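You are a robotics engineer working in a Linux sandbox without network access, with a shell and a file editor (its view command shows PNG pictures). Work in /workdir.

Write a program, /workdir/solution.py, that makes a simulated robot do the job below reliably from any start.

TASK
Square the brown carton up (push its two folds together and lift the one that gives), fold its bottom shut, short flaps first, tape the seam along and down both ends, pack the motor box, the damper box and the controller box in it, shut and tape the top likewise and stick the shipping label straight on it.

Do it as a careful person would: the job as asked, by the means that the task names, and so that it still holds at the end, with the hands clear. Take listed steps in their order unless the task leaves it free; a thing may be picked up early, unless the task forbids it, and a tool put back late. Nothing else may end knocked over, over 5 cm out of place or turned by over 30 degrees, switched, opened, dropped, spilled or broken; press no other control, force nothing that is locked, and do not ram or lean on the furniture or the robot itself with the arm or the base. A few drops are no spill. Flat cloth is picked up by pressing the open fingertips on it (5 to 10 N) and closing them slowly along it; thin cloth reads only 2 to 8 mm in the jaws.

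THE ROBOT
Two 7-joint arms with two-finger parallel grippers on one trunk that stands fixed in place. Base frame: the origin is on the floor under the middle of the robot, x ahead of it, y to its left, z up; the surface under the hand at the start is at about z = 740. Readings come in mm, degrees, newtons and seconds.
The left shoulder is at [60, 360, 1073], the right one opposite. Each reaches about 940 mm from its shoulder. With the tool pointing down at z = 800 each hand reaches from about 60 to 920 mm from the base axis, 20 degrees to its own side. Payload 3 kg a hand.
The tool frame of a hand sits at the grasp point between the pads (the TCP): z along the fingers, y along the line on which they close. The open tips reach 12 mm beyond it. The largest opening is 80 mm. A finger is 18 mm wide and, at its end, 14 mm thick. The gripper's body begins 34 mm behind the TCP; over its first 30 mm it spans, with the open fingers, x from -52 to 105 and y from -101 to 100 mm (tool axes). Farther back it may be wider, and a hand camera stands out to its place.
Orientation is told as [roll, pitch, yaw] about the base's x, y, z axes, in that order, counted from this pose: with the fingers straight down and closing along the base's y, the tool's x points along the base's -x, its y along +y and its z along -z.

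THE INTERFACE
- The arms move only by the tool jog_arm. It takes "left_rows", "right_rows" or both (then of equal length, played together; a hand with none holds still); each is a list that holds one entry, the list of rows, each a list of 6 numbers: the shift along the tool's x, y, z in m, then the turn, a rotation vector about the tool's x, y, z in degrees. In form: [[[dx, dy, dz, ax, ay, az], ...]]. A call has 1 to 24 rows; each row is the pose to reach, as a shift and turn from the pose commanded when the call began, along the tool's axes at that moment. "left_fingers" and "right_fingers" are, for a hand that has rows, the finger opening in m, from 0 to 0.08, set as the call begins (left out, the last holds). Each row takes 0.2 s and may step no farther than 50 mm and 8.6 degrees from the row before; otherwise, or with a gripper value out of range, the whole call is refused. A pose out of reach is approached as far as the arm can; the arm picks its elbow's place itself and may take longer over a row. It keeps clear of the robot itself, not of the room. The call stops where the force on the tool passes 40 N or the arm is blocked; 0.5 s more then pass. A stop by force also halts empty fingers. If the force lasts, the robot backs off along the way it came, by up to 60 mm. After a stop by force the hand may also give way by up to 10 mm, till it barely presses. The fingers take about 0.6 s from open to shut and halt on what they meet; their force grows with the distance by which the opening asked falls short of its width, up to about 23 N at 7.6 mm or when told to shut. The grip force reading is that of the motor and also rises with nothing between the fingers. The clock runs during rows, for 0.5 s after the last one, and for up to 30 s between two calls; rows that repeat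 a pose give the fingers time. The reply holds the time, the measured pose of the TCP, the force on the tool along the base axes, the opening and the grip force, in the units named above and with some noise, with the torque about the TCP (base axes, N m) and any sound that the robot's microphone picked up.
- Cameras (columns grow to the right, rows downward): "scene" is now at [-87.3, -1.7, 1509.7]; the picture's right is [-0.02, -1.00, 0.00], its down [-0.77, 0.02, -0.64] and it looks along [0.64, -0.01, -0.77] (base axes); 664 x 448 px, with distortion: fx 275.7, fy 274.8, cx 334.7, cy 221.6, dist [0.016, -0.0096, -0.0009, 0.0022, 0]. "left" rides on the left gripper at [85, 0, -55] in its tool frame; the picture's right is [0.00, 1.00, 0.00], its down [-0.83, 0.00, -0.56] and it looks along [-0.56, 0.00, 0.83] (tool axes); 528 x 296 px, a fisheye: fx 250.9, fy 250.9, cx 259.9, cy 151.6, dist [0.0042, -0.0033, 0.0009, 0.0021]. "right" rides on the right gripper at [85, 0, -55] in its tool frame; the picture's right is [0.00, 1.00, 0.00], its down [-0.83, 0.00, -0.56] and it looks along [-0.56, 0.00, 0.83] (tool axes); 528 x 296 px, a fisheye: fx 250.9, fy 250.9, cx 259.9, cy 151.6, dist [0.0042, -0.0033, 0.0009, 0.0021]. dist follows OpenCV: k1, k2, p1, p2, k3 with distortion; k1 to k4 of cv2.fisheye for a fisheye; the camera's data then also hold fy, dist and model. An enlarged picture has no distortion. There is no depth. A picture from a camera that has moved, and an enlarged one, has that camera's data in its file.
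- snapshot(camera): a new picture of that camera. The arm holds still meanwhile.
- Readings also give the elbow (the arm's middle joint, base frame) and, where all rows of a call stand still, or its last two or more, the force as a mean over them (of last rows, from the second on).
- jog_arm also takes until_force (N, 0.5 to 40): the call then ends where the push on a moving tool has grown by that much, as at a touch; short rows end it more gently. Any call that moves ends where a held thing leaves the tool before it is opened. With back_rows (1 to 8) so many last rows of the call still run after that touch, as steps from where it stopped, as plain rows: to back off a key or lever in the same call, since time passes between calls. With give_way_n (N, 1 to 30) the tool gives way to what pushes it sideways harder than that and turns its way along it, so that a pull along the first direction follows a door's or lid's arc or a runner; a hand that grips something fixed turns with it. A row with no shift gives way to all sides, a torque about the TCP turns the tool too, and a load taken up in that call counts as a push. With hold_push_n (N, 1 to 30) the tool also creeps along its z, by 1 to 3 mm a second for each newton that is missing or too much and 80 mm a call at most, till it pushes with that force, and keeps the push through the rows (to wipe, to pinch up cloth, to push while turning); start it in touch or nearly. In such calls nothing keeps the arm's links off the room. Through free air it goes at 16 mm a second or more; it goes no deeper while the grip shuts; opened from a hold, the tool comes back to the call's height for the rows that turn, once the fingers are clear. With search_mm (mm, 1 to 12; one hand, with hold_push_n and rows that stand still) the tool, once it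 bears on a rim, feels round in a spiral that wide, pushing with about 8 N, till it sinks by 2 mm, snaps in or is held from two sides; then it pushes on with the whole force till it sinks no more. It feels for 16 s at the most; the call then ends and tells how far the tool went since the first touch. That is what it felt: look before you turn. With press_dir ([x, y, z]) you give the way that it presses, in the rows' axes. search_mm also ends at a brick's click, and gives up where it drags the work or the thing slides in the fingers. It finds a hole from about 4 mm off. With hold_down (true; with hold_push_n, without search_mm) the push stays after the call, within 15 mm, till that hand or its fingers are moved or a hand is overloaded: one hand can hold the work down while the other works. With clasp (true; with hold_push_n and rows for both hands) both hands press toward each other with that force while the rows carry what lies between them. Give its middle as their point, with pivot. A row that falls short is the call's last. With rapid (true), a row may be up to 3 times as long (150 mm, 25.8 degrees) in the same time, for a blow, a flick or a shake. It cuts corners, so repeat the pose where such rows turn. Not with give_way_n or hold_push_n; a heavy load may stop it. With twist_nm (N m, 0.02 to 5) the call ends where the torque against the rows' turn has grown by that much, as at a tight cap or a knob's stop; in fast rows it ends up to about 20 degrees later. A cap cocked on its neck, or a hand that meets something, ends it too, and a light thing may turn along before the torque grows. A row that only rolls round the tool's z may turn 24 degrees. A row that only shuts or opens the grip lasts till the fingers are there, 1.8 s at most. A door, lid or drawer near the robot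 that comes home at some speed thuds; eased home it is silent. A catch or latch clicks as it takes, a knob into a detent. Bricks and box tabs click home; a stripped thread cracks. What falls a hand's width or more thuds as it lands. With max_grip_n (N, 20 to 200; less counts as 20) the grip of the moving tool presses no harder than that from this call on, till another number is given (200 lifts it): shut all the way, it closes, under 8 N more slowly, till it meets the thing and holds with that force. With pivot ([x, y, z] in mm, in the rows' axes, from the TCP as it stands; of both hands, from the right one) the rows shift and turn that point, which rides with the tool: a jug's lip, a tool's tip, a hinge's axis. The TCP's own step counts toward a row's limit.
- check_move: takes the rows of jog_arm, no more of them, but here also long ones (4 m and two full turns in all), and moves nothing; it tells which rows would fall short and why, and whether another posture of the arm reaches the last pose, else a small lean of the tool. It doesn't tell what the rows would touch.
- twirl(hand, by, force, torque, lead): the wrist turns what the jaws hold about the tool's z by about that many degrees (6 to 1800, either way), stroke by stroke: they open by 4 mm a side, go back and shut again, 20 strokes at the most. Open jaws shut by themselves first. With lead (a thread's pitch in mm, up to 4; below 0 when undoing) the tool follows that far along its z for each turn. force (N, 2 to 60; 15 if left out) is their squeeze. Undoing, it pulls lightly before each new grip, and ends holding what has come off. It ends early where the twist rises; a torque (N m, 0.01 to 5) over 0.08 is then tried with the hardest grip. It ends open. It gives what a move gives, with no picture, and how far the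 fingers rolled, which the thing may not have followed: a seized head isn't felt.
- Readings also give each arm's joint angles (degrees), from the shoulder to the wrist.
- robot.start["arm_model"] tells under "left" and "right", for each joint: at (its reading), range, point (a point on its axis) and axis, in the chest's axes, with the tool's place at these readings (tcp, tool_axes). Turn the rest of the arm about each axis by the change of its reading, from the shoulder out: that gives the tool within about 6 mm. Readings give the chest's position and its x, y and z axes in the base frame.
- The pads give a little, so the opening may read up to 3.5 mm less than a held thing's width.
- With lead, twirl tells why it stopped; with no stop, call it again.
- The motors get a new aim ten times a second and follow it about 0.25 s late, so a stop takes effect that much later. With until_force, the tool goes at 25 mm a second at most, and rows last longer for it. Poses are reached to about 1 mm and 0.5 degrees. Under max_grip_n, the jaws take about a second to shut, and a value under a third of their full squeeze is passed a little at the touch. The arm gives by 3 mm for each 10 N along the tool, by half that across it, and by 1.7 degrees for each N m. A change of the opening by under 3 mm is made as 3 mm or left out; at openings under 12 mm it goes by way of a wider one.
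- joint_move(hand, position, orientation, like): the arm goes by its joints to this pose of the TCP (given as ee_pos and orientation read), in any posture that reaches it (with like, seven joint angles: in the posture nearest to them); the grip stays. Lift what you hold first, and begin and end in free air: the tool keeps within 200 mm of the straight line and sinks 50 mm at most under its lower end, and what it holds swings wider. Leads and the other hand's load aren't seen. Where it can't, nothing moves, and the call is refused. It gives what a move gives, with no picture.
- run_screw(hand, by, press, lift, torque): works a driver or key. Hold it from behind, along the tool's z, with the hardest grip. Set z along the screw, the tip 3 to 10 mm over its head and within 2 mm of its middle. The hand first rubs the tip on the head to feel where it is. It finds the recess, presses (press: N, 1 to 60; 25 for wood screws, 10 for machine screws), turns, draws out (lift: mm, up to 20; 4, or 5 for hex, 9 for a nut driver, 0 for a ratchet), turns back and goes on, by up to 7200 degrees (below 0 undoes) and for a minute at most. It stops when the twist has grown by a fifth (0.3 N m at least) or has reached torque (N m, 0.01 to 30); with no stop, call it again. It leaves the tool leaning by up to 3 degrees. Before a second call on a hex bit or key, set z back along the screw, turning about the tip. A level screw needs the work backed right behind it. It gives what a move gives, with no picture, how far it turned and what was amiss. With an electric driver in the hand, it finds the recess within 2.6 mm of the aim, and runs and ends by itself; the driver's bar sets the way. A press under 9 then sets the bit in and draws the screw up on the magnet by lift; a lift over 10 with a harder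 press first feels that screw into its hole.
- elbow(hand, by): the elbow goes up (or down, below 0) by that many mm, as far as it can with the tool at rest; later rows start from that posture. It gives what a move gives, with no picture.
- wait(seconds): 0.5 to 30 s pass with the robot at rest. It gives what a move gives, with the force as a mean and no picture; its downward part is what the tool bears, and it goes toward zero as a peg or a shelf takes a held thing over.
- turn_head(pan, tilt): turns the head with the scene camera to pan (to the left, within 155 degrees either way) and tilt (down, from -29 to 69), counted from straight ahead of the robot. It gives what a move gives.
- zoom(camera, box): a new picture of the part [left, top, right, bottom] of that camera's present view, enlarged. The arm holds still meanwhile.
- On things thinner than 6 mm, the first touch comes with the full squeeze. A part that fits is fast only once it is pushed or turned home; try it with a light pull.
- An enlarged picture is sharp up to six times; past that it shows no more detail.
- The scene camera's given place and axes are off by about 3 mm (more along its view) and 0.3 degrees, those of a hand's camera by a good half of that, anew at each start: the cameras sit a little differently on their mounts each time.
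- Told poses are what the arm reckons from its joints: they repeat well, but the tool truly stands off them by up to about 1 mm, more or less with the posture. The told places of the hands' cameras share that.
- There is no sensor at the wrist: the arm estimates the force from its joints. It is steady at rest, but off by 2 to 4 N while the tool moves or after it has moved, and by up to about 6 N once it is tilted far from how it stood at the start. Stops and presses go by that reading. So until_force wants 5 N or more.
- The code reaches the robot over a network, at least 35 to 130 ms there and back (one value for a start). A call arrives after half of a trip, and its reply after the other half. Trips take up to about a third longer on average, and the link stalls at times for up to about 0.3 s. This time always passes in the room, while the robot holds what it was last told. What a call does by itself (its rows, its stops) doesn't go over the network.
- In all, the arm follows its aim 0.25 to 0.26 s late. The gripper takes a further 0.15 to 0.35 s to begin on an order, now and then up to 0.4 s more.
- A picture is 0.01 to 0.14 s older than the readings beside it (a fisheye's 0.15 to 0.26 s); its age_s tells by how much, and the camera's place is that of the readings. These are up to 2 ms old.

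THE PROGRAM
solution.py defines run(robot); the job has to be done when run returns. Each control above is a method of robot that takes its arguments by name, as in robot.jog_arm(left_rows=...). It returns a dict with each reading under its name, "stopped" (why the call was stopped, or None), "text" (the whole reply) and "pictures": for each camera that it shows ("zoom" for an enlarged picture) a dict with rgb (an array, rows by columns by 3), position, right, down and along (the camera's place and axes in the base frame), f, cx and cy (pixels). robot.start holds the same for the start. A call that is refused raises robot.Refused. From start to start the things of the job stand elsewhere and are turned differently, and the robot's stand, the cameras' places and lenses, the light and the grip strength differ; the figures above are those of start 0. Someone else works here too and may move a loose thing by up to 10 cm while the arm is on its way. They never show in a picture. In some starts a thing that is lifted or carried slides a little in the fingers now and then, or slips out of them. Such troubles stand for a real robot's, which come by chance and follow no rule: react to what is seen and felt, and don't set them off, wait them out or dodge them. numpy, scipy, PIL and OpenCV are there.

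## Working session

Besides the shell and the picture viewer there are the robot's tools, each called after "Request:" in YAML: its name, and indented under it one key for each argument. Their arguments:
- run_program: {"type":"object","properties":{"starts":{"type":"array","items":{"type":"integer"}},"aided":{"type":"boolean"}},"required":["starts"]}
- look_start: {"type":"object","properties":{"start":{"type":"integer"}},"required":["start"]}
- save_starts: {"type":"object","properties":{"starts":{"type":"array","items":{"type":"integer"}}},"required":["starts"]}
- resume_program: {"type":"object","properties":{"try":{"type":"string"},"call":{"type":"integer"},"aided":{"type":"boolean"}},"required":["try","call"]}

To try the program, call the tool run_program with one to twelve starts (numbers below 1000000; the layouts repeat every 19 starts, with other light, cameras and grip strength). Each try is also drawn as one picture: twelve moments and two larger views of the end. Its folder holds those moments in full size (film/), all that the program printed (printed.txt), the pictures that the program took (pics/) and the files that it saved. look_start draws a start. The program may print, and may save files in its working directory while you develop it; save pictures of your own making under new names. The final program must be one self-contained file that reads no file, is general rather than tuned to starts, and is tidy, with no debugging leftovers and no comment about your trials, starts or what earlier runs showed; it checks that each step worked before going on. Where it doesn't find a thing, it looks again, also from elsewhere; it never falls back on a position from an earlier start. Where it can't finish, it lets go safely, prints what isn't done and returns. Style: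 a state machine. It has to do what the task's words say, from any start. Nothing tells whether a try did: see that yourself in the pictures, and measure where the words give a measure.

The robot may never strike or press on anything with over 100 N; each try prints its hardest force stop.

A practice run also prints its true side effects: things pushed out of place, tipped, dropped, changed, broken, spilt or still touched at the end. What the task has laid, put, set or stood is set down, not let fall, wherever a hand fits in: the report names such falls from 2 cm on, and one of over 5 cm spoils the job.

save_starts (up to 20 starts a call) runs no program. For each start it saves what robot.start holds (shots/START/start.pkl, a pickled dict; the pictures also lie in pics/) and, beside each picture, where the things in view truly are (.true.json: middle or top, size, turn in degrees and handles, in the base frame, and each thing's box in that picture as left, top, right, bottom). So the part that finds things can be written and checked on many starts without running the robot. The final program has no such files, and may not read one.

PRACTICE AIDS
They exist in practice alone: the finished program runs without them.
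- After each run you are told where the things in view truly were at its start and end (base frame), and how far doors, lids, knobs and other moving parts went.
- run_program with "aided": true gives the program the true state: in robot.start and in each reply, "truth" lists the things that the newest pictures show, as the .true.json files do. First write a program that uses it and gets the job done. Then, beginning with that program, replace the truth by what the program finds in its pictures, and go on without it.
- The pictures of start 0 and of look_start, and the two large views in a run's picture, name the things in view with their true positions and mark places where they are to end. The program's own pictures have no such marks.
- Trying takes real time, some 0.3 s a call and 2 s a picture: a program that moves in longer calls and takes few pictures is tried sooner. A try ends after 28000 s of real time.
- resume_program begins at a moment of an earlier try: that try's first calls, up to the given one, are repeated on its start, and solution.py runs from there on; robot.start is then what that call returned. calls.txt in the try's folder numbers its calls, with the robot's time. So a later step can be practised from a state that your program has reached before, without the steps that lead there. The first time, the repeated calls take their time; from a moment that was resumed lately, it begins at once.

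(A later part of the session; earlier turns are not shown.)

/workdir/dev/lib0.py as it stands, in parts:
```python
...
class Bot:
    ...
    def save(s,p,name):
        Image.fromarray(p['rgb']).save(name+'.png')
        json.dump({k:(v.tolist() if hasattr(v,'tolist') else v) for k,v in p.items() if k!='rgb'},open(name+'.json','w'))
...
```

Request:
run_program:
  starts: [115,118,120,121,122,124,126,127,128,114]

```text
start 115: the program ran to its end; ended at 1095 s after 470 calls; force stops 1, the hardest at 40 N; side effects: none; picture: runs/103_start115/film.png
truly, at the start (base frame, mm): brown carton middle [431.0, -106.0, 742.0], turned -86.0 degrees; motor box middle [466.0, 61.0, 765.0], turned -87.0 degrees; brown carton inside top [387.0, -109.0, 818.0], turned -86.0 degrees; damper box middle [433.0, 173.0, 757.0], turned -52.0 degrees; controller box middle [552.0, 187.0, 755.0], turned 121.0 degrees; shipping label middle [674.0, 153.0, 815.0], turned -73.0 degrees; brown carton back top flap middle [529.0, -250.0, 751.0], turned to 0.0 degrees (shut 90.0, open 0.0); brown carton back wall middle [440.0, -256.0, 751.0], turned to 178.0 degrees (shut 90.0, open 0.0); label feeder middle [699.0, 161.0, 777.0], turned -73.0 degrees; brown carton back bottom flap middle [352.0, -261.0, 751.0], turned to 0.0 degrees (shut 90.0, open 0.0); brown carton front top flap middle [520.0, -101.0, 742.0], turned to 0.0 degrees (shut 90.0, open 0.0); brown carton left top flap middle [514.0, -66.0, 748.0], turned to 0.0 degrees (shut 90.0, open 0.0); brown carton left wall middle [429.0, -71.0, 748.0], turned to 2.0 degrees (shut 90.0, open 0.0); brown carton front bottom flap middle [343.0, -111.0, 742.0], turned to 0.0 degrees (shut 90.0, open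 0.0); landing cloth middle [495.0, 389.0, 760.0], its own corners [[521.0, 489.0, 741.0], [556.0, 410.0, 756.0], [526.0, 338.0, 782.0], [378.0, 426.0, 741.0]], 23% lying open; brown carton left bottom flap middle [344.0, -76.0, 748.0], turned to 0.0 degrees (shut 90.0, open 0.0)
truly, at the end (base frame, mm): brown carton middle [549.0, -184.0, 792.0], turned -146.0 degrees; motor box middle [481.0, -83.0, 768.0], turned 34.0 degrees; brown carton inside top [506.0, -120.0, 748.0], turned -146.0 degrees; damper box middle [516.0, -136.0, 761.0], turned -146.0 degrees; controller box middle [489.0, -97.0, 808.0], turned -56.0 degrees; shipping label middle [483.0, -90.0, 845.0], turned 124.0 degrees; spare motor middle [445.0, 630.0, 763.0], turned -90.0 degrees; lens filter tin middle [445.0, 725.0, 761.0], turned -90.0 degrees; wind meter middle [550.0, 678.0, 760.0], turned -90.0 degrees; red tape gun middle [598.0, -469.0, 769.0], turned 2.0 degrees; spare battery middle [445.0, 820.0, 762.0], turned -90.0 degrees; spare battery middle [550.0, 773.0, 762.0], turned -90.0 degrees; landing cloth middle [495.0, 389.0, 760.0], its own corners [[521.0, 489.0, 741.0], [556.0, 410.0, 756.0], [526.0, 338.0, 782.0], [378.0, 426.0, 741.0]], 23% lying open; brown carton right top flap middle [442.0, -162.0, 837.0], turned to 92.8 degrees (shut 90.0, open 0.0)
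truly, parts that move: brown carton back top flap turns from 90 (shut) to 0 (open) degrees: 0 at the start, -80.8 to 90.4 on the way, 90.4 at the end; brown carton back wall turns from 90 (shut) to 0 (open) degrees: 178 at the start, 45 to 178 on the way, 92.5 at the end; brown carton back bottom flap turns from 90 (shut) to 0 (open) degrees: 0 at the start, -2.3 to 90.4 on the way, 90 at the end; brown carton front top flap turns from 90 (shut) to 0 (open) degrees: 0 at the start, -80.5 to 90.4 on the way, 90.2 at the end; brown carton left top flap turns from 90 (shut) to 0 (open) degrees: 0 at the start, 0 to 159.8 on the way, 93.7 at the end; brown carton left wall turns from 90 (shut) to 0 (open) degrees: 2 at the start, 2 to 135 on the way, 87.5 at the end; brown carton front bottom flap turns from 90 (shut) to 0 (open) degrees: 0 at the start, 0 to 90.4 on the way, 90 at the end; brown carton left bottom flap turns from 90 (shut) to 0 (open) degrees: 0 at the start, 0 to 159.3 on the way, 90.2 at the end
clear_table: the motor box is not in the hand
slide_carton: stopped in row 3 (right hand): the force on the tool passed its limit at 40 N (the readings are from after the stop); the commanded pose is now the measured one
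All done.

start 118: the program ran to its end; ended at 1042 s after 452 calls; force stops 0; side effects: none; picture: runs/103_start118/film.png
truly, at the start (base frame, mm): brown carton middle [579.0, -89.0, 742.0], turned -70.0 degrees; motor box middle [551.0, 87.0, 765.0], turned -105.0 degrees; brown carton inside top [537.0, -105.0, 818.0], turned -70.0 degrees; damper box middle [463.0, 248.0, 757.0], turned -79.0 degrees; controller box middle [570.0, 234.0, 755.0], turned -155.0 degrees; shipping label middle [751.0, 125.0, 815.0], turned -87.0 degrees; brown carton back wall middle [630.0, -230.0, 751.0], turned to 178.0 degrees (shut 90.0, open 0.0); brown carton back top flap middle [714.0, -200.0, 751.0], turned to 0.0 degrees (shut 90.0, open 0.0); brown carton back bottom flap middle [546.0, -261.0, 751.0], turned to 0.0 degrees (shut 90.0, open 0.0); label feeder middle [777.0, 126.0, 777.0], turned -87.0 degrees; landing cloth middle [545.0, 389.0, 760.0], its own corners [[571.0, 489.0, 741.0], [606.0, 410.0, 756.0], [576.0, 338.0, 782.0], [428.0, 426.0, 741.0]], 23% lying open; brown carton front top flap middle [663.0, -59.0, 742.0], turned to 0.0 degrees (shut 90.0, open 0.0); brown carton left wall middle [567.0, -56.0, 748.0], turned to 2.0 degrees (shut 90.0, open 0.0); brown carton front bottom flap middle [495.0, -120.0, 742.0], turned to 0.0 degrees (shut 90.0, open 0.0); brown carton left top flap middle [647.0, -27.0, 748.0], turned to 0.0 degrees (shut 90.0, open 0.0); brown carton left bottom flap middle [487.0, -85.0, 748.0], turned to 0.0 degrees (shut 90.0, open 0.0)
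truly, at the end (base frame, mm): brown carton middle [596.0, -142.0, 792.0], turned -146.0 degrees; motor box middle [525.0, -47.0, 768.0], turned -146.0 degrees; brown carton inside top [552.0, -79.0, 748.0], turned -146.0 degrees; damper box middle [563.0, -104.0, 761.0], turned -146.0 degrees; controller box middle [536.0, -63.0, 808.0], turned 124.0 degrees; shipping label middle [523.0, -54.0, 845.0], turned 125.0 degrees; spare motor middle [495.0, 630.0, 763.0], turned -90.0 degrees; lens filter tin middle [495.0, 725.0, 761.0], turned -90.0 degrees; wind meter middle [600.0, 678.0, 760.0], turned -90.0 degrees; spare battery middle [495.0, 820.0, 762.0], turned -90.0 degrees; red tape gun middle [648.0, -425.0, 769.0], turned 11.0 degrees; landing cloth middle [545.0, 389.0, 760.0], its own corners [[571.0, 489.0, 741.0], [606.0, 410.0, 756.0], [576.0, 338.0, 782.0], [428.0, 426.0, 741.0]], 23% lying open; spare battery middle [600.0, 773.0, 762.0], turned -90.0 degrees
truly, parts that move: brown carton back wall turns from 90 (shut) to 0 (open) degrees: 178 at the start, 45 to 178 on the way, 92.5 at the end; brown carton back top flap turns from 90 (shut) to 0 (open) degrees: 0 at the start, -79.5 to 90.4 on the way, 90.3 at the end; brown carton back bottom flap turns from 90 (shut) to 0 (open) degrees: 0 at the start, -2.2 to 90.4 on the way, 90 at the end; brown carton front top flap turns from 90 (shut) to 0 (open) degrees: 0 at the start, -80.6 to 90.4 on the way, 90.2 at the end; brown carton left wall turns from 90 (shut) to 0 (open) degrees: 2 at the start, 2 to 135 on the way, 87.5 at the end; brown carton front bottom flap turns from 90 (shut) to 0 (open) degrees: 0 at the start, 0 to 90.4 on the way, 90 at the end; brown carton left top flap turns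 from 90 (shut) to 0 (open) degrees: 0 at the start, 0 to 155.5 on the way, 91.1 at the end; brown carton left bottom flap turns from 90 (shut) to 0 (open) degrees: 0 at the start, 0 to 154.7 on the way, 89.7 at the end
pack: the damper box is not in the hand
All done.

start 120: the program ran to its end; ended at 1016 s after 448 calls; force stops 0; side effects: none; picture: runs/103_start120/film.png
truly, at the start (base frame, mm): brown carton middle [763.0, -235.0, 742.0], turned -91.0 degrees; motor box middle [605.0, -23.0, 765.0], turned 107.0 degrees; brown carton inside top [718.0, -235.0, 818.0], turned -91.0 degrees; damper box middle [589.0, 74.0, 757.0], turned -15.0 degrees; controller box middle [708.0, -13.0, 755.0], turned 90.0 degrees; shipping label middle [832.0, -17.0, 815.0], turned -96.0 degrees; landing cloth middle [645.0, 239.0, 760.0], its own corners [[671.0, 339.0, 741.0], [706.0, 260.0, 756.0], [676.0, 188.0, 782.0], [528.0, 276.0, 741.0]], 23% lying open; brown carton back bottom flap middle [673.0, -384.0, 751.0], turned to 0.0 degrees (shut 90.0, open 0.0); brown carton front bottom flap middle [674.0, -235.0, 742.0], turned to 0.0 degrees (shut 90.0, open 0.0); brown carton left bottom flap middle [678.0, -199.0, 748.0], turned to 0.0 degrees (shut 90.0, open 0.0); brown carton back wall middle [762.0, -385.0, 751.0], turned to 178.0 degrees (shut 90.0, open 0.0); label feeder middle [858.0, -20.0, 777.0], turned -96.0 degrees; brown carton left wall middle [763.0, -200.0, 748.0], turned to 2.0 degrees (shut 90.0, open 0.0); brown carton back top flap middle [850.0, -386.0, 751.0], turned to 0.0 degrees (shut 90.0, open 0.0)
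truly, at the end (base frame, mm): brown carton middle [652.0, -335.0, 792.0], turned -170.0 degrees; motor box middle [630.0, -220.0, 768.0], turned 99.0 degrees; brown carton inside top [639.0, -260.0, 748.0], turned -170.0 degrees; damper box middle [641.0, -285.0, 761.0], turned -172.0 degrees; controller box middle [633.0, -236.0, 808.0], turned -80.0 degrees; shipping label middle [626.0, -231.0, 845.0], turned 100.0 degrees; brown carton right top flap middle [563.0, -271.0, 838.0], turned to 91.5 degrees (shut 90.0, open 0.0); brown carton front top flap middle [646.0, -298.0, 843.0], turned to 90.2 degrees (shut 90.0, open 0.0); brown carton right wall middle [526.0, -279.0, 792.0], turned to 87.6 degrees (shut 90.0, open 0.0); lens filter tin middle [595.0, 575.0, 761.0], turned -90.0 degrees; spare battery middle [595.0, 670.0, 762.0], turned -90.0 degrees; spare motor middle [595.0, 480.0, 763.0], turned -90.0 degrees; brown carton back top flap middle [627.0, -223.0, 843.0], turned to 90.3 degrees (shut 90.0, open 0.0)
truly, parts that move: brown carton back bottom flap turns from 90 (shut) to 0 (open) degrees: 0 at the start, -2.1 to 90.4 on the way, 90 at the end; brown carton front bottom flap turns from 90 (shut) to 0 (open) degrees: 0 at the start, 0 to 90.4 on the way, 90 at the end; brown carton left bottom flap turns from 90 (shut) to 0 (open) degrees: 0 at the start, 0 to 155.3 on the way, 89.7 at the end; brown carton back wall turns from 90 (shut) to 0 (open) degrees: 178 at the start, 45 to 178 on the way, 92.4 at the end; brown carton left wall turns from 90 (shut) to 0 (open) degrees: 2 at the start, 2 to 135 on the way, 87.6 at the end; brown carton back top flap turns from 90 (shut) to 0 (open) degrees: 0 at the start, -79.5 to 90.4 on the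 way, 90.3 at the end; brown carton right bottom flap turns from 90 (shut) to 0 (open) degrees: -0 at the start, -0 to 160.3 on the way, 90.8 at the end; brown carton front top flap turns from 90 (shut) to 0 (open) degrees: 0 at the start, -80.4 to 90.4 on the way, 90.2 at the end
All done.

start 121: the program ran to its end; ended at 1090 s after 463 calls; force stops 0; side effects: none; picture: runs/103_start121/film.png
truly, at the start (base frame, mm): brown carton middle [513.0, -38.0, 742.0], turned -83.0 degrees; motor box middle [548.0, 139.0, 765.0], turned 103.0 degrees; brown carton inside top [468.0, -43.0, 818.0], turned -83.0 degrees; damper box middle [426.0, 315.0, 757.0], turned -177.0 degrees; controller box middle [436.0, 162.0, 755.0], turned -165.0 degrees; shipping label middle [637.0, 178.0, 815.0], turned -85.0 degrees; brown carton back top flap middle [618.0, -177.0, 751.0], turned to 0.0 degrees (shut 90.0, open 0.0); landing cloth middle [495.0, 439.0, 760.0], its own corners [[521.0, 539.0, 741.0], [556.0, 460.0, 756.0], [526.0, 388.0, 782.0], [378.0, 476.0, 741.0]], 23% lying open; brown carton back wall middle [530.0, -187.0, 751.0], turned to 178.0 degrees (shut 90.0, open 0.0); carton leaflet middle [865.0, -70.0, 873.0], turned -90.0 degrees; red tape gun middle [599.0, -371.0, 769.0], turned 4.0 degrees; brown carton front top flap middle [601.0, -28.0, 742.0], turned to 0.0 degrees (shut 90.0, open 0.0); brown carton left top flap middle [593.0, 7.0, 748.0], turned to 0.0 degrees (shut 90.0, open 0.0); brown carton back bottom flap middle [441.0, -197.0, 751.0], turned to 0.0 degrees (shut 90.0, open 0.0); label feeder middle [663.0, 181.0, 777.0], turned -85.0 degrees; brown carton left wall middle [509.0, -3.0, 748.0], turned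 to 2.0 degrees (shut 90.0, open 0.0)
truly, at the end (base frame, mm): brown carton middle [546.0, -141.0, 792.0], turned -146.0 degrees; motor box middle [475.0, -44.0, 768.0], turned -146.0 degrees; brown carton inside top [502.0, -77.0, 748.0], turned -146.0 degrees; damper box middle [513.0, -100.0, 761.0], turned 34.0 degrees; controller box middle [484.0, -57.0, 808.0], turned -56.0 degrees; shipping label middle [474.0, -47.0, 845.0], turned 125.0 degrees; spare motor middle [445.0, 680.0, 763.0], turned -90.0 degrees; lens filter tin middle [445.0, 775.0, 761.0], turned -90.0 degrees; landing cloth middle [495.0, 439.0, 760.0], its own corners [[521.0, 539.0, 741.0], [556.0, 460.0, 756.0], [526.0, 388.0, 782.0], [378.0, 476.0, 741.0]], 23% lying open; wind meter middle [550.0, 728.0, 760.0], turned -90.0 degrees; red tape gun middle [606.0, -374.0, 769.0], turned 2.0 degrees
truly, parts that move: brown carton back top flap turns from 90 (shut) to 0 (open) degrees: 0 at the start, -80.4 to 90.4 on the way, 90.4 at the end; brown carton back wall turns from 90 (shut) to 0 (open) degrees: 178 at the start, 45 to 178 on the way, 92.4 at the end; brown carton front top flap turns from 90 (shut) to 0 (open) degrees: 0 at the start, -80.5 to 90.4 on the way, 90.2 at the end; brown carton left top flap turns from 90 (shut) to 0 (open) degrees: 0 at the start, 0 to 157.5 on the way, 92.2 at the end; brown carton back bottom flap turns from 90 (shut) to 0 (open) degrees: 0 at the start, -2.4 to 90.4 on the way, 90 at the end; brown carton left wall turns from 90 (shut) to 0 (open) degrees: 2 at the start, 2 to 135 on the way, 87.6 at the end; brown carton front bottom flap turns from 90 (shut) to 0 (open) degrees: 0 at the start, 0 to 90.4 on the way, 90 at the end; brown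 carton left bottom flap turns from 90 (shut) to 0 (open) degrees: 0 at the start, 0 to 155.3 on the way, 89.7 at the end
All done.

start 122: the program ran to its end; ended at 989 s after 425 calls; force stops 0; side effects: none; picture: runs/103_start122/film.png
truly, at the start (base frame, mm): brown carton middle [710.0, -211.0, 742.0], turned -106.0 degrees; motor box middle [546.0, -1.0, 765.0], turned 170.0 degrees; brown carton inside top [667.0, -199.0, 818.0], turned -106.0 degrees; damper box middle [595.0, 153.0, 757.0], turned 38.0 degrees; controller box middle [706.0, 139.0, 755.0], turned -164.0 degrees; shipping label middle [835.0, 80.0, 815.0], turned -121.0 degrees; brown carton back bottom flap middle [584.0, -331.0, 751.0], turned to 0.0 degrees (shut 90.0, open 0.0); brown carton right bottom flap middle [578.0, -366.0, 744.0], turned to -0.0 degrees (shut 90.0, open 0.0); brown carton back wall middle [669.0, -355.0, 751.0], turned to 178.0 degrees (shut 90.0, open 0.0); brown carton front bottom flap middle [625.0, -187.0, 742.0], turned to 0.0 degrees (shut 90.0, open 0.0); brown carton left bottom flap middle [638.0, -154.0, 748.0], turned to 0.0 degrees (shut 90.0, open 0.0); brown carton back top flap middle [755.0, -380.0, 751.0], turned to 0.0 degrees (shut 90.0, open 0.0); brown carton left wall middle [720.0, -177.0, 748.0], turned to 2.0 degrees (shut 90.0, open 0.0); landing cloth middle [645.0, 289.0, 760.0], its own corners [[671.0, 389.0, 741.0], [706.0, 310.0, 756.0], [676.0, 238.0, 782.0], [528.0, 326.0, 741.0]], 23% lying open; brown carton front top flap middle [796.0, -236.0, 742.0], turned to 0.0 degrees (shut 90.0, open 0.0); brown carton left top flap middle [802.0, -201.0, 748.0], turned to 0.0 degrees (shut 90.0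, open 0.0)
truly, at the end (base frame, mm): brown carton middle [643.0, -355.0, 792.0], turned -171.0 degrees; motor box middle [618.0, -239.0, 768.0], turned 99.0 degrees; brown carton inside top [631.0, -280.0, 748.0], turned -171.0 degrees; damper box middle [630.0, -306.0, 761.0], turned 9.0 degrees; controller box middle [622.0, -257.0, 808.0], turned -81.0 degrees; shipping label middle [619.0, -245.0, 845.0], turned 100.0 degrees; brown carton right top flap middle [555.0, -291.0, 838.0], turned to 92.3 degrees (shut 90.0, open 0.0); brown carton front top flap middle [637.0, -318.0, 843.0], turned to 90.2 degrees (shut 90.0, open 0.0); brown carton right wall middle [517.0, -299.0, 792.0], turned to 87.5 degrees (shut 90.0, open 0.0); lens filter tin middle [595.0, 625.0, 761.0], turned -90.0 degrees; spare motor middle [595.0, 530.0, 763.0], turned -90.0 degrees; brown carton back top flap middle [618.0, -243.0, 843.0], turned to 90.3 degrees (shut 90.0, open 0.0); spare battery middle [595.0, 720.0, 762.0], turned -90.0 degrees
truly, parts that move: brown carton back bottom flap turns from 90 (shut) to 0 (open) degrees: 0 at the start, -2.1 to 90.4 on the way, 90 at the end; brown carton right bottom flap turns from 90 (shut) to 0 (open) degrees: -0 at the start, -0 to 157.2 on the way, 89.7 at the end; brown carton back wall turns from 90 (shut) to 0 (open) degrees: 178 at the start, 45 to 178 on the way, 92.5 at the end; brown carton front bottom flap turns from 90 (shut) to 0 (open) degrees: 0 at the start, 0 to 90.4 on the way, 90 at the end; brown carton left bottom flap turns from 90 (shut) to 0 (open) degrees: 0 at the start, 0 to 158.3 on the way, 89.7 at the end; brown carton back top flap turns from 90 (shut) to 0 (open) degrees: 0 at the start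, -78.4 to 90.4 on the way, 90.3 at the end; brown carton left wall turns from 90 (shut) to 0 (open) degrees: 2 at the start, 2 to 135 on the way, 87.5 at the end; brown carton front top flap turns from 90 (shut) to 0 (open) degrees: 0 at the start, -79.9 to 90.4 on the way, 90.2 at the end
All done.

start 124: the program ran to its end; ended at 972 s after 412 calls; force stops 0; side effects: none; picture: runs/103_start124/film.png
truly, at the start (base frame, mm): brown carton middle [612.0, -234.0, 742.0], turned -74.0 degrees; motor box middle [476.0, -3.0, 765.0], turned -20.0 degrees; brown carton inside top [569.0, -246.0, 818.0], turned -74.0 degrees; damper box middle [389.0, 149.0, 757.0], turned -12.0 degrees; controller box middle [486.0, 114.0, 755.0], turned 130.0 degrees; shipping label middle [615.0, 37.0, 815.0], turned -87.0 degrees; brown carton back bottom flap middle [567.0, -403.0, 751.0], turned to 0.0 degrees (shut 90.0, open 0.0); brown carton back wall middle [652.0, -378.0, 751.0], turned to 178.0 degrees (shut 90.0, open 0.0); brown carton front bottom flap middle [526.0, -258.0, 742.0], turned to 0.0 degrees (shut 90.0, open 0.0); brown carton left bottom flap middle [520.0, -223.0, 748.0], turned to 0.0 degrees (shut 90.0, open 0.0); brown carton left wall middle [602.0, -200.0, 748.0], turned to 2.0 degrees (shut 90.0, open 0.0); label feeder middle [641.0, 38.0, 777.0], turned -87.0 degrees; brown carton back top flap middle [738.0, -354.0, 751.0], turned to 0.0 degrees (shut 90.0, open 0.0); brown carton front top flap middle [697.0, -210.0, 742.0], turned to 0.0 degrees (shut 90.0, open 0.0); brown carton left top flap middle [684.0, -177.0, 748.0], turned to 0.0 degrees (shut 90.0, open 0.0); landing cloth middle [495.0, 289.0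, 760.0], its own corners [[521.0, 389.0, 741.0], [556.0, 310.0, 756.0], [526.0, 238.0, 782.0], [378.0, 326.0, 741.0]], 23% lying open
truly, at the end (base frame, mm): brown carton middle [595.0, -350.0, 792.0], turned -156.0 degrees; motor box middle [543.0, -245.0, 768.0], turned 114.0 degrees; brown carton inside top [563.0, -280.0, 748.0], turned -156.0 degrees; damper box middle [570.0, -306.0, 761.0], turned -156.0 degrees; controller box middle [551.0, -263.0, 808.0], turned -66.0 degrees; shipping label middle [543.0, -256.0, 845.0], turned 115.0 degrees; brown carton right top flap middle [492.0, -311.0, 837.0], turned to 92.8 degrees (shut 90.0, open 0.0); lens filter tin middle [445.0, 625.0, 761.0], turned -90.0 degrees; brown carton front top flap middle [579.0, -316.0, 843.0], turned to 90.2 degrees (shut 90.0, open 0.0); brown carton right wall middle [458.0, -328.0, 792.0], turned to 87.5 degrees (shut 90.0, open 0.0); spare motor middle [445.0, 530.0, 763.0], turned -90.0 degrees; spare battery middle [445.0, 720.0, 762.0], turned -90.0 degrees; brown carton back top flap middle [541.0, -248.0, 843.0], turned to 90.3 degrees (shut 90.0, open 0.0); wind meter middle [550.0, 578.0, 760.0], turned -90.0 degrees; spare battery middle [550.0, 673.0, 762.0], turned -90.0 degrees; red tape gun middle [564.0, -629.0, 769.0], turned 1.0 degrees
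truly, parts that move: brown carton back bottom flap turns from 90 (shut) to 0 (open) degrees: 0 at the start, -2 to 90.4 on the way, 90 at the end; brown carton back wall turns from 90 (shut) to 0 (open) degrees: 178 at the start, 45 to 178 on the way, 92.5 at the end; brown carton front bottom flap turns from 90 (shut) to 0 (open) degrees: 0 at the start, 0 to 90.3 on the way, 90 at the end; brown carton left bottom flap turns from 90 (shut) to 0 (open) degrees: 0 at the start, 0 to 156.7 on the way, 89.7 at the end; brown carton left wall turns from 90 (shut) to 0 (open) degrees: 2 at the start, 2 to 135 on the way, 87.5 at the end; brown carton back top flap turns from 90 (shut) to 0 (open) degrees: 0 at the start, -79.4 to 90.4 on the way, 90.3 at the end; brown carton front top flap turns from 90 (shut) to 0 (open) degrees: 0 at the start, -80.8 to 90.4 on the way, 90.2 at the end; brown carton left top flap turns from 90 (shut) to 0 (open) degrees: 0 at the start, 0 to 158.9 on the way, 93.4 at the end
All done.

start 126: the program ran to its end; ended at 1083 s after 473 calls; force stops 0; side effects: none; picture: runs/103_start126/film.png
truly, at the start (base frame, mm): brown carton middle [598.0, -212.0, 742.0], turned -140.0 degrees; motor box middle [392.0, -155.0, 765.0], turned -166.0 degrees; brown carton inside top [570.0, -177.0, 818.0], turned -140.0 degrees; damper box middle [426.0, 98.0, 757.0], turned -112.0 degrees; controller box middle [551.0, 109.0, 755.0], turned 107.0 degrees; shipping label middle [667.0, 78.0, 815.0], turned -56.0 degrees; brown carton back top flap middle [539.0, -376.0, 751.0], turned to 0.0 degrees (shut 90.0, open 0.0); brown carton back wall middle [483.0, -307.0, 751.0], turned to 178.0 degrees (shut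 90.0, open 0.0); label feeder middle [688.0, 92.0, 777.0], turned -56.0 degrees; brown carton back bottom flap middle [426.0, -239.0, 751.0], turned to 0.0 degrees (shut 90.0, open 0.0); brown carton front top flap middle [655.0, -280.0, 742.0], turned to 0.0 degrees (shut 90.0, open 0.0); red tape gun middle [587.0, -584.0, 769.0], turned -13.0 degrees; brown carton left top flap middle [679.0, -255.0, 748.0], turned to 0.0 degrees (shut 90.0, open 0.0); brown carton left wall middle [625.0, -190.0, 748.0], turned to 2.0 degrees (shut 90.0, open 0.0); brown carton front bottom flap middle [542.0, -143.0, 742.0], turned to 0.0 degrees (shut 90.0, open 0.0); brown carton left bottom flap middle [571.0, -124.0, 748.0], turned to 0.0 degrees (shut 90.0, open 0.0)
truly, at the end (base frame, mm): brown carton middle [607.0, -263.0, 792.0], turned -146.0 degrees; motor box middle [534.0, -163.0, 768.0], turned 125.0 degrees; brown carton inside top [564.0, -199.0, 748.0], turned -146.0 degrees; damper box middle [573.0, -220.0, 761.0], turned 34.0 degrees; controller box middle [546.0, -178.0, 808.0], turned -56.0 degrees; shipping label middle [536.0, -173.0, 845.0], turned 124.0 degrees; lens filter tin middle [445.0, 625.0, 761.0], turned -90.0 degrees; spare motor middle [445.0, 530.0, 763.0], turned -90.0 degrees; spare battery middle [445.0, 720.0, 762.0], turned -90.0 degrees; brown carton right top flap middle [500.0, -242.0, 838.0], turned to 91.9 degrees (shut 90.0, open 0.0); wind meter middle [550.0, 578.0, 760.0], turned -90.0 degrees; spare battery middle [550.0, 673.0, 762.0], turned -90.0 degrees; brown carton right wall middle [469.0, -265.0, 792.0], turned to 87.5 degrees (shut 90.0, open 0.0); red tape gun middle [592.0, -582.0, 769.0], turned -13.0 degrees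; brown carton front top flap middle [586.0, -231.0, 843.0], turned to 90.2 degrees (shut 90.0, open 0.0); brown carton back top flap middle [537.0, -171.0, 843.0], turned to 90.3 degrees (shut 90.0, open 0.0)
truly, parts that move: brown carton back top flap turns from 90 (shut) to 0 (open) degrees: 0 at the start, -79.7 to 90.4 on the way, 90.3 at the end; brown carton back wall turns from 90 (shut) to 0 (open) degrees: 178 at the start, 45 to 178 on the way, 92.5 at the end; brown carton back bottom flap turns from 90 (shut) to 0 (open) degrees: 0 at the start, -2.1 to 90.4 on the way, 90 at the end; brown carton front top flap turns from 90 (shut) to 0 (open) degrees: 0 at the start, -80.2 to 90.4 on the way, 90.2 at the end; brown carton left top flap turns from 90 (shut) to 0 (open) degrees: 0 at the start, 0 to 159.5 on the way, 93.4 at the end; brown carton left wall turns from 90 (shut) to 0 (open) degrees: 2 at the start, 2 to 135 on the way, 87.5 at the end; brown carton front bottom flap turns from 90 (shut) to 0 (open) degrees: 0 at the start, 0 to 90.3 on the way, 90 at the end; brown carton left bottom flap turns from 90 (shut) to 0 (open) degrees: 0 at the start, 0 to 153.9 on the way, 89.7 at the end
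All done.

start 127: the program ran to its end; ended at 995 s after 443 calls; force stops 0; side effects: none; picture: runs/103_start127/film.png
truly, at the start (base frame, mm): motor box middle [486.0, -31.0, 765.0], turned 13.0 degrees; brown carton inside top [682.0, -204.0, 818.0], turned -137.0 degrees; damper box middle [485.0, 60.0, 757.0], turned -35.0 degrees; controller box middle [604.0, 16.0, 755.0], turned -109.0 degrees; shipping label middle [740.0, 5.0, 815.0], turned -90.0 degrees; landing cloth middle [595.0, 239.0, 760.0], its own corners [[621.0, 339.0, 741.0], [656.0, 260.0, 756.0], [626.0, 188.0, 782.0], [478.0, 276.0, 741.0]], 23% lying open; brown carton back bottom flap middle [542.0, -273.0, 751.0], turned to 0.0 degrees (shut 90.0, open 0.0); brown carton right bottom flap middle [519.0, -300.0, 744.0], turned to -0.0 degrees (shut 90.0, open 0.0); brown carton back wall middle [602.0, -339.0, 751.0], turned to 178.0 degrees (shut 90.0, open 0.0); label feeder middle [766.0, 5.0, 777.0], turned -90.0 degrees; brown carton back top flap middle [662.0, -404.0, 751.0], turned to 0.0 degrees (shut 90.0, open 0.0); brown carton front bottom flap middle [652.0, -172.0, 742.0], turned to 0.0 degrees (shut 90.0, open 0.0); brown carton left bottom flap middle [681.0, -151.0, 748.0], turned to 0.0 degrees (shut 90.0, open 0.0); spare motor middle [545.0, 480.0, 763.0], turned -90.0 degrees; brown carton left wall middle [738.0, -214.0, 748.0], turned to 2.0 degrees (shut 90.0, open 0.0); brown carton front top flap middle [773.0, -303.0, 742.0], turned to 0.0 degrees (shut 90.0, open 0.0)
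truly, at the end (base frame, mm): brown carton middle [620.0, -329.0, 792.0], turned -155.0 degrees; motor box middle [567.0, -219.0, 768.0], turned 24.0 degrees; brown carton inside top [587.0, -259.0, 748.0], turned -155.0 degrees; damper box middle [595.0, -279.0, 761.0], turned -156.0 degrees; controller box middle [575.0, -237.0, 808.0], turned 115.0 degrees; shipping label middle [568.0, -228.0, 845.0], turned 115.0 degrees; brown carton right top flap middle [517.0, -290.0, 838.0], turned to 92.0 degrees (shut 90.0, open 0.0); brown carton right wall middle [483.0, -308.0, 792.0], turned to 87.5 degrees (shut 90.0, open 0.0); brown carton front top flap middle [603.0, -294.0, 843.0], turned to 90.2 degrees (shut 90.0, open 0.0); lens filter tin middle [545.0, 575.0, 761.0], turned -90.0 degrees; spare battery middle [545.0, 670.0, 762.0], turned -90.0 degrees; spare motor middle [545.0, 480.0, 763.0], turned -90.0 degrees; brown carton back top flap middle [565.0, -227.0, 843.0], turned to 90.2 degrees (shut 90.0, open 0.0); brown carton right bottom flap middle [517.0, -290.0, 745.0], turned to 89.7 degrees (shut 90.0, open 0.0); spare battery middle [650.0, 623.0, 762.0], turned -90.0 degrees; red tape gun middle [653.0, -629.0, 769.0], turned 4.0 degrees
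truly, parts that move: brown carton back bottom flap turns from 90 (shut) to 0 (open) degrees: 0 at the start, -2.1 to 90.3 on the way, 90 at the end; brown carton right bottom flap turns from 90 (shut) to 0 (open) degrees: -0 at the start, -0 to 152.8 on the way, 89.7 at the end; brown carton back wall turns from 90 (shut) to 0 (open) degrees: 178 at the start, 45 to 178 on the way, 92.5 at the end; brown carton back top flap turns from 90 (shut) to 0 (open) degrees: 0 at the start, -79.5 to 90.4 on the way, 90.2 at the end; brown carton front bottom flap turns from 90 (shut) to 0 (open) degrees: 0 at the start, 0 to 90.4 on the way, 90 at the end; brown carton left bottom flap turns from 90 (shut) to 0 (open) degrees: 0 at the start, 0 to 162.4 on the way, 92 at the end; brown carton left wall turns from 90 (shut) to 0 (open) degrees: 2 at the start, 2 to 135 on the way, 87.5 at the end; brown carton front top flap turns from 90 (shut) to 0 (open) degrees: 0 at the start, -80.6 to 90.4 on the way, 90.2 at the end
All done.

start 128: the program ran to its end; ended at 1004 s after 435 calls; force stops 0; side effects: none; picture: runs/103_start128/film.png
truly, at the start (base frame, mm): brown carton middle [591.0, -304.0, 742.0], turned -75.0 degrees; motor box middle [571.0, -37.0, 765.0], turned -41.0 degrees; brown carton inside top [548.0, -315.0, 818.0], turned -75.0 degrees; damper box middle [616.0, 75.0, 757.0], turned -177.0 degrees; controller box middle [723.0, -76.0, 755.0], turned 121.0 degrees; shipping label middle [796.0, 60.0, 815.0], turned -65.0 degrees; lens filter tin middle [595.0, 575.0, 761.0], turned -90.0 degrees; brown carton back bottom flap middle [543.0, -472.0, 751.0], turned to 0.0 degrees (shut 90.0, open 0.0); brown carton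 front bottom flap middle [505.0, -327.0, 742.0], turned to 0.0 degrees (shut 90.0, open 0.0); spare motor middle [595.0, 480.0, 763.0], turned -90.0 degrees; brown carton left bottom flap middle [500.0, -292.0, 748.0], turned to 0.0 degrees (shut 90.0, open 0.0); spare battery middle [595.0, 670.0, 762.0], turned -90.0 degrees; brown carton back wall middle [629.0, -449.0, 751.0], turned to 178.0 degrees (shut 90.0, open 0.0); brown carton left wall middle [582.0, -270.0, 748.0], turned to 2.0 degrees (shut 90.0, open 0.0); wind meter middle [700.0, 528.0, 760.0], turned -90.0 degrees; spare battery middle [700.0, 623.0, 762.0], turned -90.0 degrees
truly, at the end (base frame, mm): brown carton middle [647.0, -355.0, 792.0], turned -170.0 degrees; motor box middle [622.0, -238.0, 768.0], turned 10.0 degrees; brown carton inside top [634.0, -280.0, 748.0], turned -170.0 degrees; damper box middle [633.0, -302.0, 761.0], turned 10.0 degrees; controller box middle [625.0, -256.0, 808.0], turned 100.0 degrees; shipping label middle [620.0, -246.0, 845.0], turned 100.0 degrees; brown carton right top flap middle [558.0, -292.0, 837.0], turned to 93.0 degrees (shut 90.0, open 0.0); brown carton front top flap middle [641.0, -318.0, 843.0], turned to 90.2 degrees (shut 90.0, open 0.0); brown carton right wall middle [521.0, -300.0, 792.0], turned to 87.5 degrees (shut 90.0, open 0.0); lens filter tin middle [595.0, 575.0, 761.0], turned -90.0 degrees; spare battery middle [595.0, 670.0, 762.0], turned -90.0 degrees; brown carton back top flap middle [621.0, -243.0, 843.0], turned to 90.3 degrees (shut 90.0, open 0.0); spare motor middle [595.0, 480.0, 763.0], turned -90.0 degrees
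truly, parts that move: brown carton back bottom flap turns from 90 (shut) to 0 (open) degrees: 0 at the start, -2.1 to 90.4 on the way, 90 at the end; brown carton front bottom flap turns from 90 (shut) to 0 (open) degrees: 0 at the start, 0 to 90.4 on the way, 90 at the end; brown carton left bottom flap turns from 90 (shut) to 0 (open) degrees: 0 at the start, 0 to 155.5 on the way, 89.7 at the end; brown carton back wall turns from 90 (shut) to 0 (open) degrees: 178 at the start, 45 to 178 on the way, 92.5 at the end; brown carton left wall turns from 90 (shut) to 0 (open) degrees: 2 at the start, 2 to 135 on the way, 87.5 at the end; brown carton back top flap turns from 90 (shut) to 0 (open) degrees: 0 at the start, -80 to 90.4 on the way, 90.3 at the end; brown carton front top flap turns from 90 (shut) to 0 (open) degrees: 0 at the start, -81.3 to 90.4 on the way, 90.2 at the end; brown carton left top flap turns from 90 (shut) to 0 (open) degrees: 0 at the start, 0 to 158.4 on the way, 93 at the end
All done.

start 114: the program ran to its end; ended at 1141 s after 485 calls; force stops 0; side effects: none; picture: runs/103_start114/film.png
truly, at the start (base frame, mm): brown carton middle [576.0, -64.0, 742.0], turned -103.0 degrees; motor box middle [430.0, 62.0, 765.0], turned 165.0 degrees; brown carton inside top [532.0, -54.0, 818.0], turned -103.0 degrees; damper box middle [417.0, 157.0, 757.0], turned -60.0 degrees; controller box middle [529.0, 243.0, 755.0], turned 60.0 degrees; shipping label middle [680.0, 152.0, 815.0], turned -53.0 degrees; brown carton back wall middle [543.0, -210.0, 751.0], turned to 178.0 degrees (shut 90.0, open 0.0); brown carton back top flap middle [629.0, -230.0, 751.0], turned to 0.0 degrees (shut 90.0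, open 0.0); brown carton back bottom flap middle [456.0, -191.0, 751.0], turned to 0.0 degrees (shut 90.0, open 0.0); label feeder middle [701.0, 168.0, 777.0], turned -53.0 degrees; brown carton front top flap middle [663.0, -84.0, 742.0], turned to 0.0 degrees (shut 90.0, open 0.0); red tape gun middle [554.0, -462.0, 769.0], turned 14.0 degrees; landing cloth middle [495.0, 389.0, 760.0], its own corners [[521.0, 489.0, 741.0], [556.0, 409.0, 756.0], [526.0, 338.0, 782.0], [378.0, 425.0, 741.0]], 23% lying open; brown carton left wall middle [584.0, -30.0, 748.0], turned to 2.0 degrees (shut 90.0, open 0.0); brown carton front bottom flap middle [489.0, -44.0, 742.0], turned to 0.0 degrees (shut 90.0, open 0.0); brown carton left top flap middle [666.0, -48.0, 748.0], turned to 0.0 degrees (shut 90.0, open 0.0)
truly, at the end (base frame, mm): brown carton middle [586.0, -183.0, 792.0], turned -145.0 degrees; motor box middle [515.0, -84.0, 768.0], turned -144.0 degrees; brown carton inside top [542.0, -120.0, 748.0], turned -145.0 degrees; damper box middle [556.0, -140.0, 761.0], turned -144.0 degrees; controller box middle [526.0, -100.0, 808.0], turned 126.0 degrees; shipping label middle [740.0, 237.0, 792.0], turned -50.0 degrees; spare motor middle [445.0, 630.0, 763.0], turned -90.0 degrees; lens filter tin middle [445.0, 725.0, 761.0], turned -90.0 degrees; red tape gun middle [560.0, -465.0, 769.0], turned 14.0 degrees; wind meter middle [550.0, 678.0, 760.0], turned -90.0 degrees; spare battery middle [445.0, 820.0, 762.0], turned -90.0 degrees; spare battery middle [550.0, 773.0, 762.0], turned -90.0 degrees; landing cloth middle [495.0, 389.0, 760.0], its own corners [[521.0, 489.0, 741.0], [556.0, 409.0, 756.0], [526.0, 338.0, 782.0], [378.0, 425.0,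 741.0]], 23% lying open; brown carton right top flap middle [478.0, -163.0, 837.0], turned to 92.8 degrees (shut 90.0, open 0.0)
truly, parts that move: brown carton back wall turns from 90 (shut) to 0 (open) degrees: 178 at the start, 45 to 178 on the way, 92.5 at the end; brown carton back top flap turns from 90 (shut) to 0 (open) degrees: 0 at the start, -81.1 to 90.4 on the way, 90.4 at the end; brown carton back bottom flap turns from 90 (shut) to 0 (open) degrees: 0 at the start, -2.4 to 90.4 on the way, 90 at the end; brown carton front top flap turns from 90 (shut) to 0 (open) degrees: 0 at the start, -80.8 to 90.4 on the way, 90.3 at the end; brown carton left wall turns from 90 (shut) to 0 (open) degrees: 2 at the start, 2 to 135 on the way, 87.5 at the end; brown carton front bottom flap turns from 90 (shut) to 0 (open) degrees: 0 at the start, 0 to 90.3 on the way, 90 at the end; brown carton left top flap turns from 90 (shut) to 0 (open) degrees: 0 at the start, 0 to 157.7 on the way, 92.4 at the end; brown carton left bottom flap turns from 90 (shut) to 0 (open) degrees: 0 at the start, 0 to 153.5 on the way, 89.7 at the end
lay_label: the shipping label is not to be seen
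lay_label: the shipping label has moved
lay_label: the shipping label has moved
lay_label: the shipping label has moved
lay_label: the hand cannot get at the label
lay_label: the shipping label has moved
lay_label: the shipping label has moved
lay_label: the shipping label has moved
lay_label: the hand cannot get at the label
lay_label: the hand cannot get at the label
lay_label: the shipping label has moved
Not done: stick the label on
```

View /workdir/runs/103_start114/film.png

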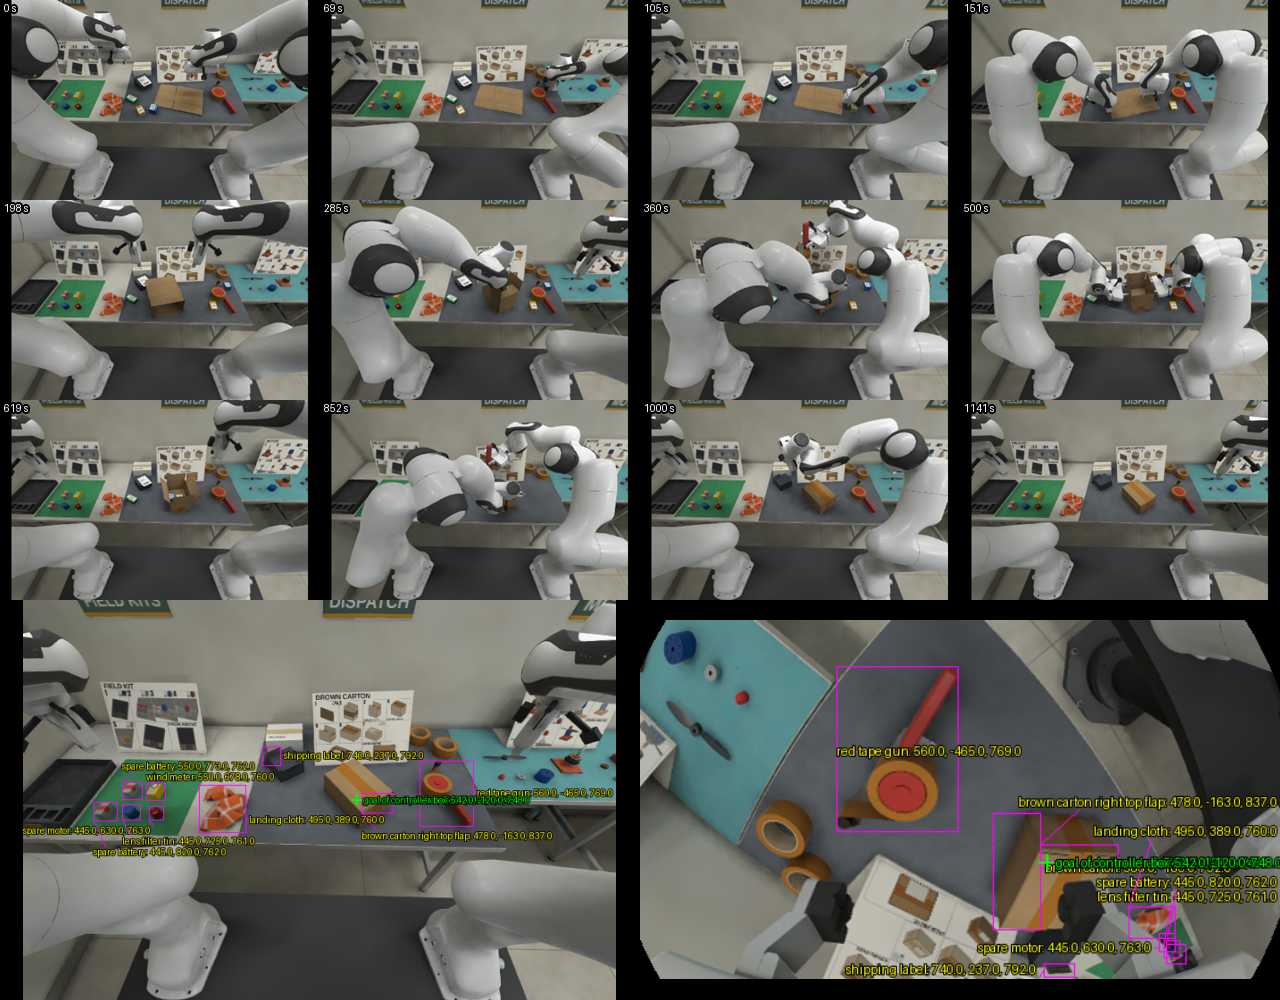

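```bash
cd /workdir; tail -75 runs/103_start114/calls.txt | cut -c1-170; ls runs/103_start114/pics | tail -50 | tr '\n' ' '
```

```text
409 993.3 s zoom
410 996.6 s joint_move
411 999.5 s joint_move
412 1001.1 s jog_arm
413 1001.2 s zoom
414 1003.3 s jog_arm
415 1004.6 s jog_arm
416 1007.5 s joint_move
417 1007.6 s zoom
418 1012.0 s joint_move
419 1015.4 s joint_move
420 1015.6 s zoom
421 1015.7 s zoom
422 1019.5 s joint_move
423 1022.3 s joint_move
424 1023.5 s jog_arm
425 1023.6 s zoom
426 1026.0 s jog_arm
427 1027.3 s jog_arm
428 1030.5 s joint_move
429 1034.8 s joint_move
430 1035.8 s jog_arm
431 1035.9 s zoom
432 1037.6 s jog_arm
433 1038.8 s jog_arm
434 1042.8 s joint_move
435 1047.0 s joint_move
436 1048.2 s jog_arm
437 1048.3 s zoom
438 1049.9 s jog_arm
439 1051.2 s jog_arm
440 1055.1 s joint_move
441 1055.4 s zoom
442 1059.5 s joint_move
443 1063.4 s joint_move
444 1063.5 s zoom
445 1063.6 s zoom
446 1068.2 s joint_move
447 1071.3 s joint_move
448 1073.0 s jog_arm
449 1073.2 s zoom
450 1074.8 s jog_arm
451 1076.0 s jog_arm
452 1079.4 s joint_move
453 1083.7 s joint_move
454 1084.8 s jog_arm
455 1084.9 s zoom
456 1086.5 s jog_arm
457 1087.9 s jog_arm
458 1091.8 s joint_move
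459 1096.2 s joint_move
460 1097.3 s jog_arm
461 1097.4 s zoom
462 1099.0 s jog_arm
463 1100.2 s jog_arm
464 1104.2 s joint_move
465 1104.7 s zoom
466 1108.0 s joint_move
467 1111.9 s joint_move
468 1112.0 s zoom
469 1112.1 s zoom
470 1114.4 s joint_move
471 1118.2 s joint_move
472 1118.4 s zoom
473 1122.3 s joint_move
474 1126.1 s joint_move
475 1126.2 s zoom
476 1126.4 s zoom
477 1131.1 s joint_move
478 1134.0 s joint_move
479 1135.0 s jog_arm
480 1135.1 s zoom
481 1136.9 s jog_arm
482 1138.2 s jog_arm
483 1141.4 s joint_move
430_zoom.json 430_zoom.png 432_zoom.json 432_zoom.png 435_zoom.json 435_zoom.png 458_zoom.json 458_zoom.png 459_zoom.json 459_zoom.png 464_zoom.json 464_zoom.png 468_zoom.json 468_zoom.png 471_zoom.json 471_zoom.png 472_zoom.json 472_zoom.png 476_zoom.json 476_zoom.png 482_zoom.json 482_zoom.png 488_zoom.json 488_zoom.png 493_zoom.json 493_zoom.png 496_zoom.json 496_zoom.png 497_zoom.json 497_zoom.png 501_zoom.json 501_zoom.png 507_zoom.json 507_zoom.png 513_zoom.json 513_zoom.png 517_zoom.json 517_zoom.png 521_zoom.json 521_zoom.png 522_zoom.json 522_zoom.png 525_zoom.json 525_zoom.png 528_zoom.json 528_zoom.png 529_zoom.json 529_zoom.png 533_zoom.json 533_zoom.png 
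```

```bash
cd /workdir; sed -n 385,412p runs/103_start114/calls.txt | cut -c1-170; ls runs/103_start114/pics/*.png | tail -34 | xargs -n1 basename | tr '\n' ' '; ls runs/103_start114/film; python - <<'E'
from PIL import Image, ImageDraw
import glob
fs=sorted(glob.glob('runs/103_start114/pics/*_zoom.png'))[-28:-12]
W=320
im=Image.new('RGB',(W*4,260*4))
for i,f in enumerate(fs):
    a=Image.open(f); a.thumbnail((W,260)); im.paste(a,((i%4)*W,(i//4)*260)); ImageDraw.Draw(im).text(((i%4)*W+3,(i//4)*260+3),f.split('/')[-1],fill='yellow')
im.save('tmp/v.png')
E
```

```text
385 937.1 s joint_move
386 938.6 s jog_arm
387 939.0 s zoom
388 940.7 s jog_arm
389 944.1 s jog_arm
390 945.7 s jog_arm
391 949.3 s jog_arm
392 950.8 s jog_arm
393 954.9 s joint_move
394 959.7 s joint_move
395 961.3 s jog_arm
396 963.1 s jog_arm
397 967.8 s jog_arm
398 970.2 s jog_arm
399 971.8 s jog_arm
400 973.6 s jog_arm
401 977.1 s jog_arm
402 980.3 s jog_arm
403 984.5 s joint_move
404 985.9 s jog_arm
405 987.6 s jog_arm
406 991.5 s joint_move
407 993.0 s joint_move
408 993.2 s zoom
409 993.3 s zoom
410 996.6 s joint_move
411 999.5 s joint_move
412 1001.1 s jog_arm
351_zoom.png 352_zoom.png 366_zoom.png 367_zoom.png 380_zoom.png 381_zoom.png 384_zoom.png 426_zoom.png 427_zoom.png 430_zoom.png 432_zoom.png 435_zoom.png 458_zoom.png 459_zoom.png 464_zoom.png 468_zoom.png 471_zoom.png 472_zoom.png 476_zoom.png 482_zoom.png 488_zoom.png 493_zoom.png 496_zoom.png 497_zoom.png 501_zoom.png 507_zoom.png 513_zoom.png 517_zoom.png 521_zoom.png 522_zoom.png 525_zoom.png 528_zoom.png 529_zoom.png 533_zoom.png 00_0s.png
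01_69s.png
02_105s.png
03_151s.png
04_198s.png
05_285s.png
06_360s.png
07_500s.png
08_619s.png
09_852s.png
10_1000s.png
11_1141s.png
```

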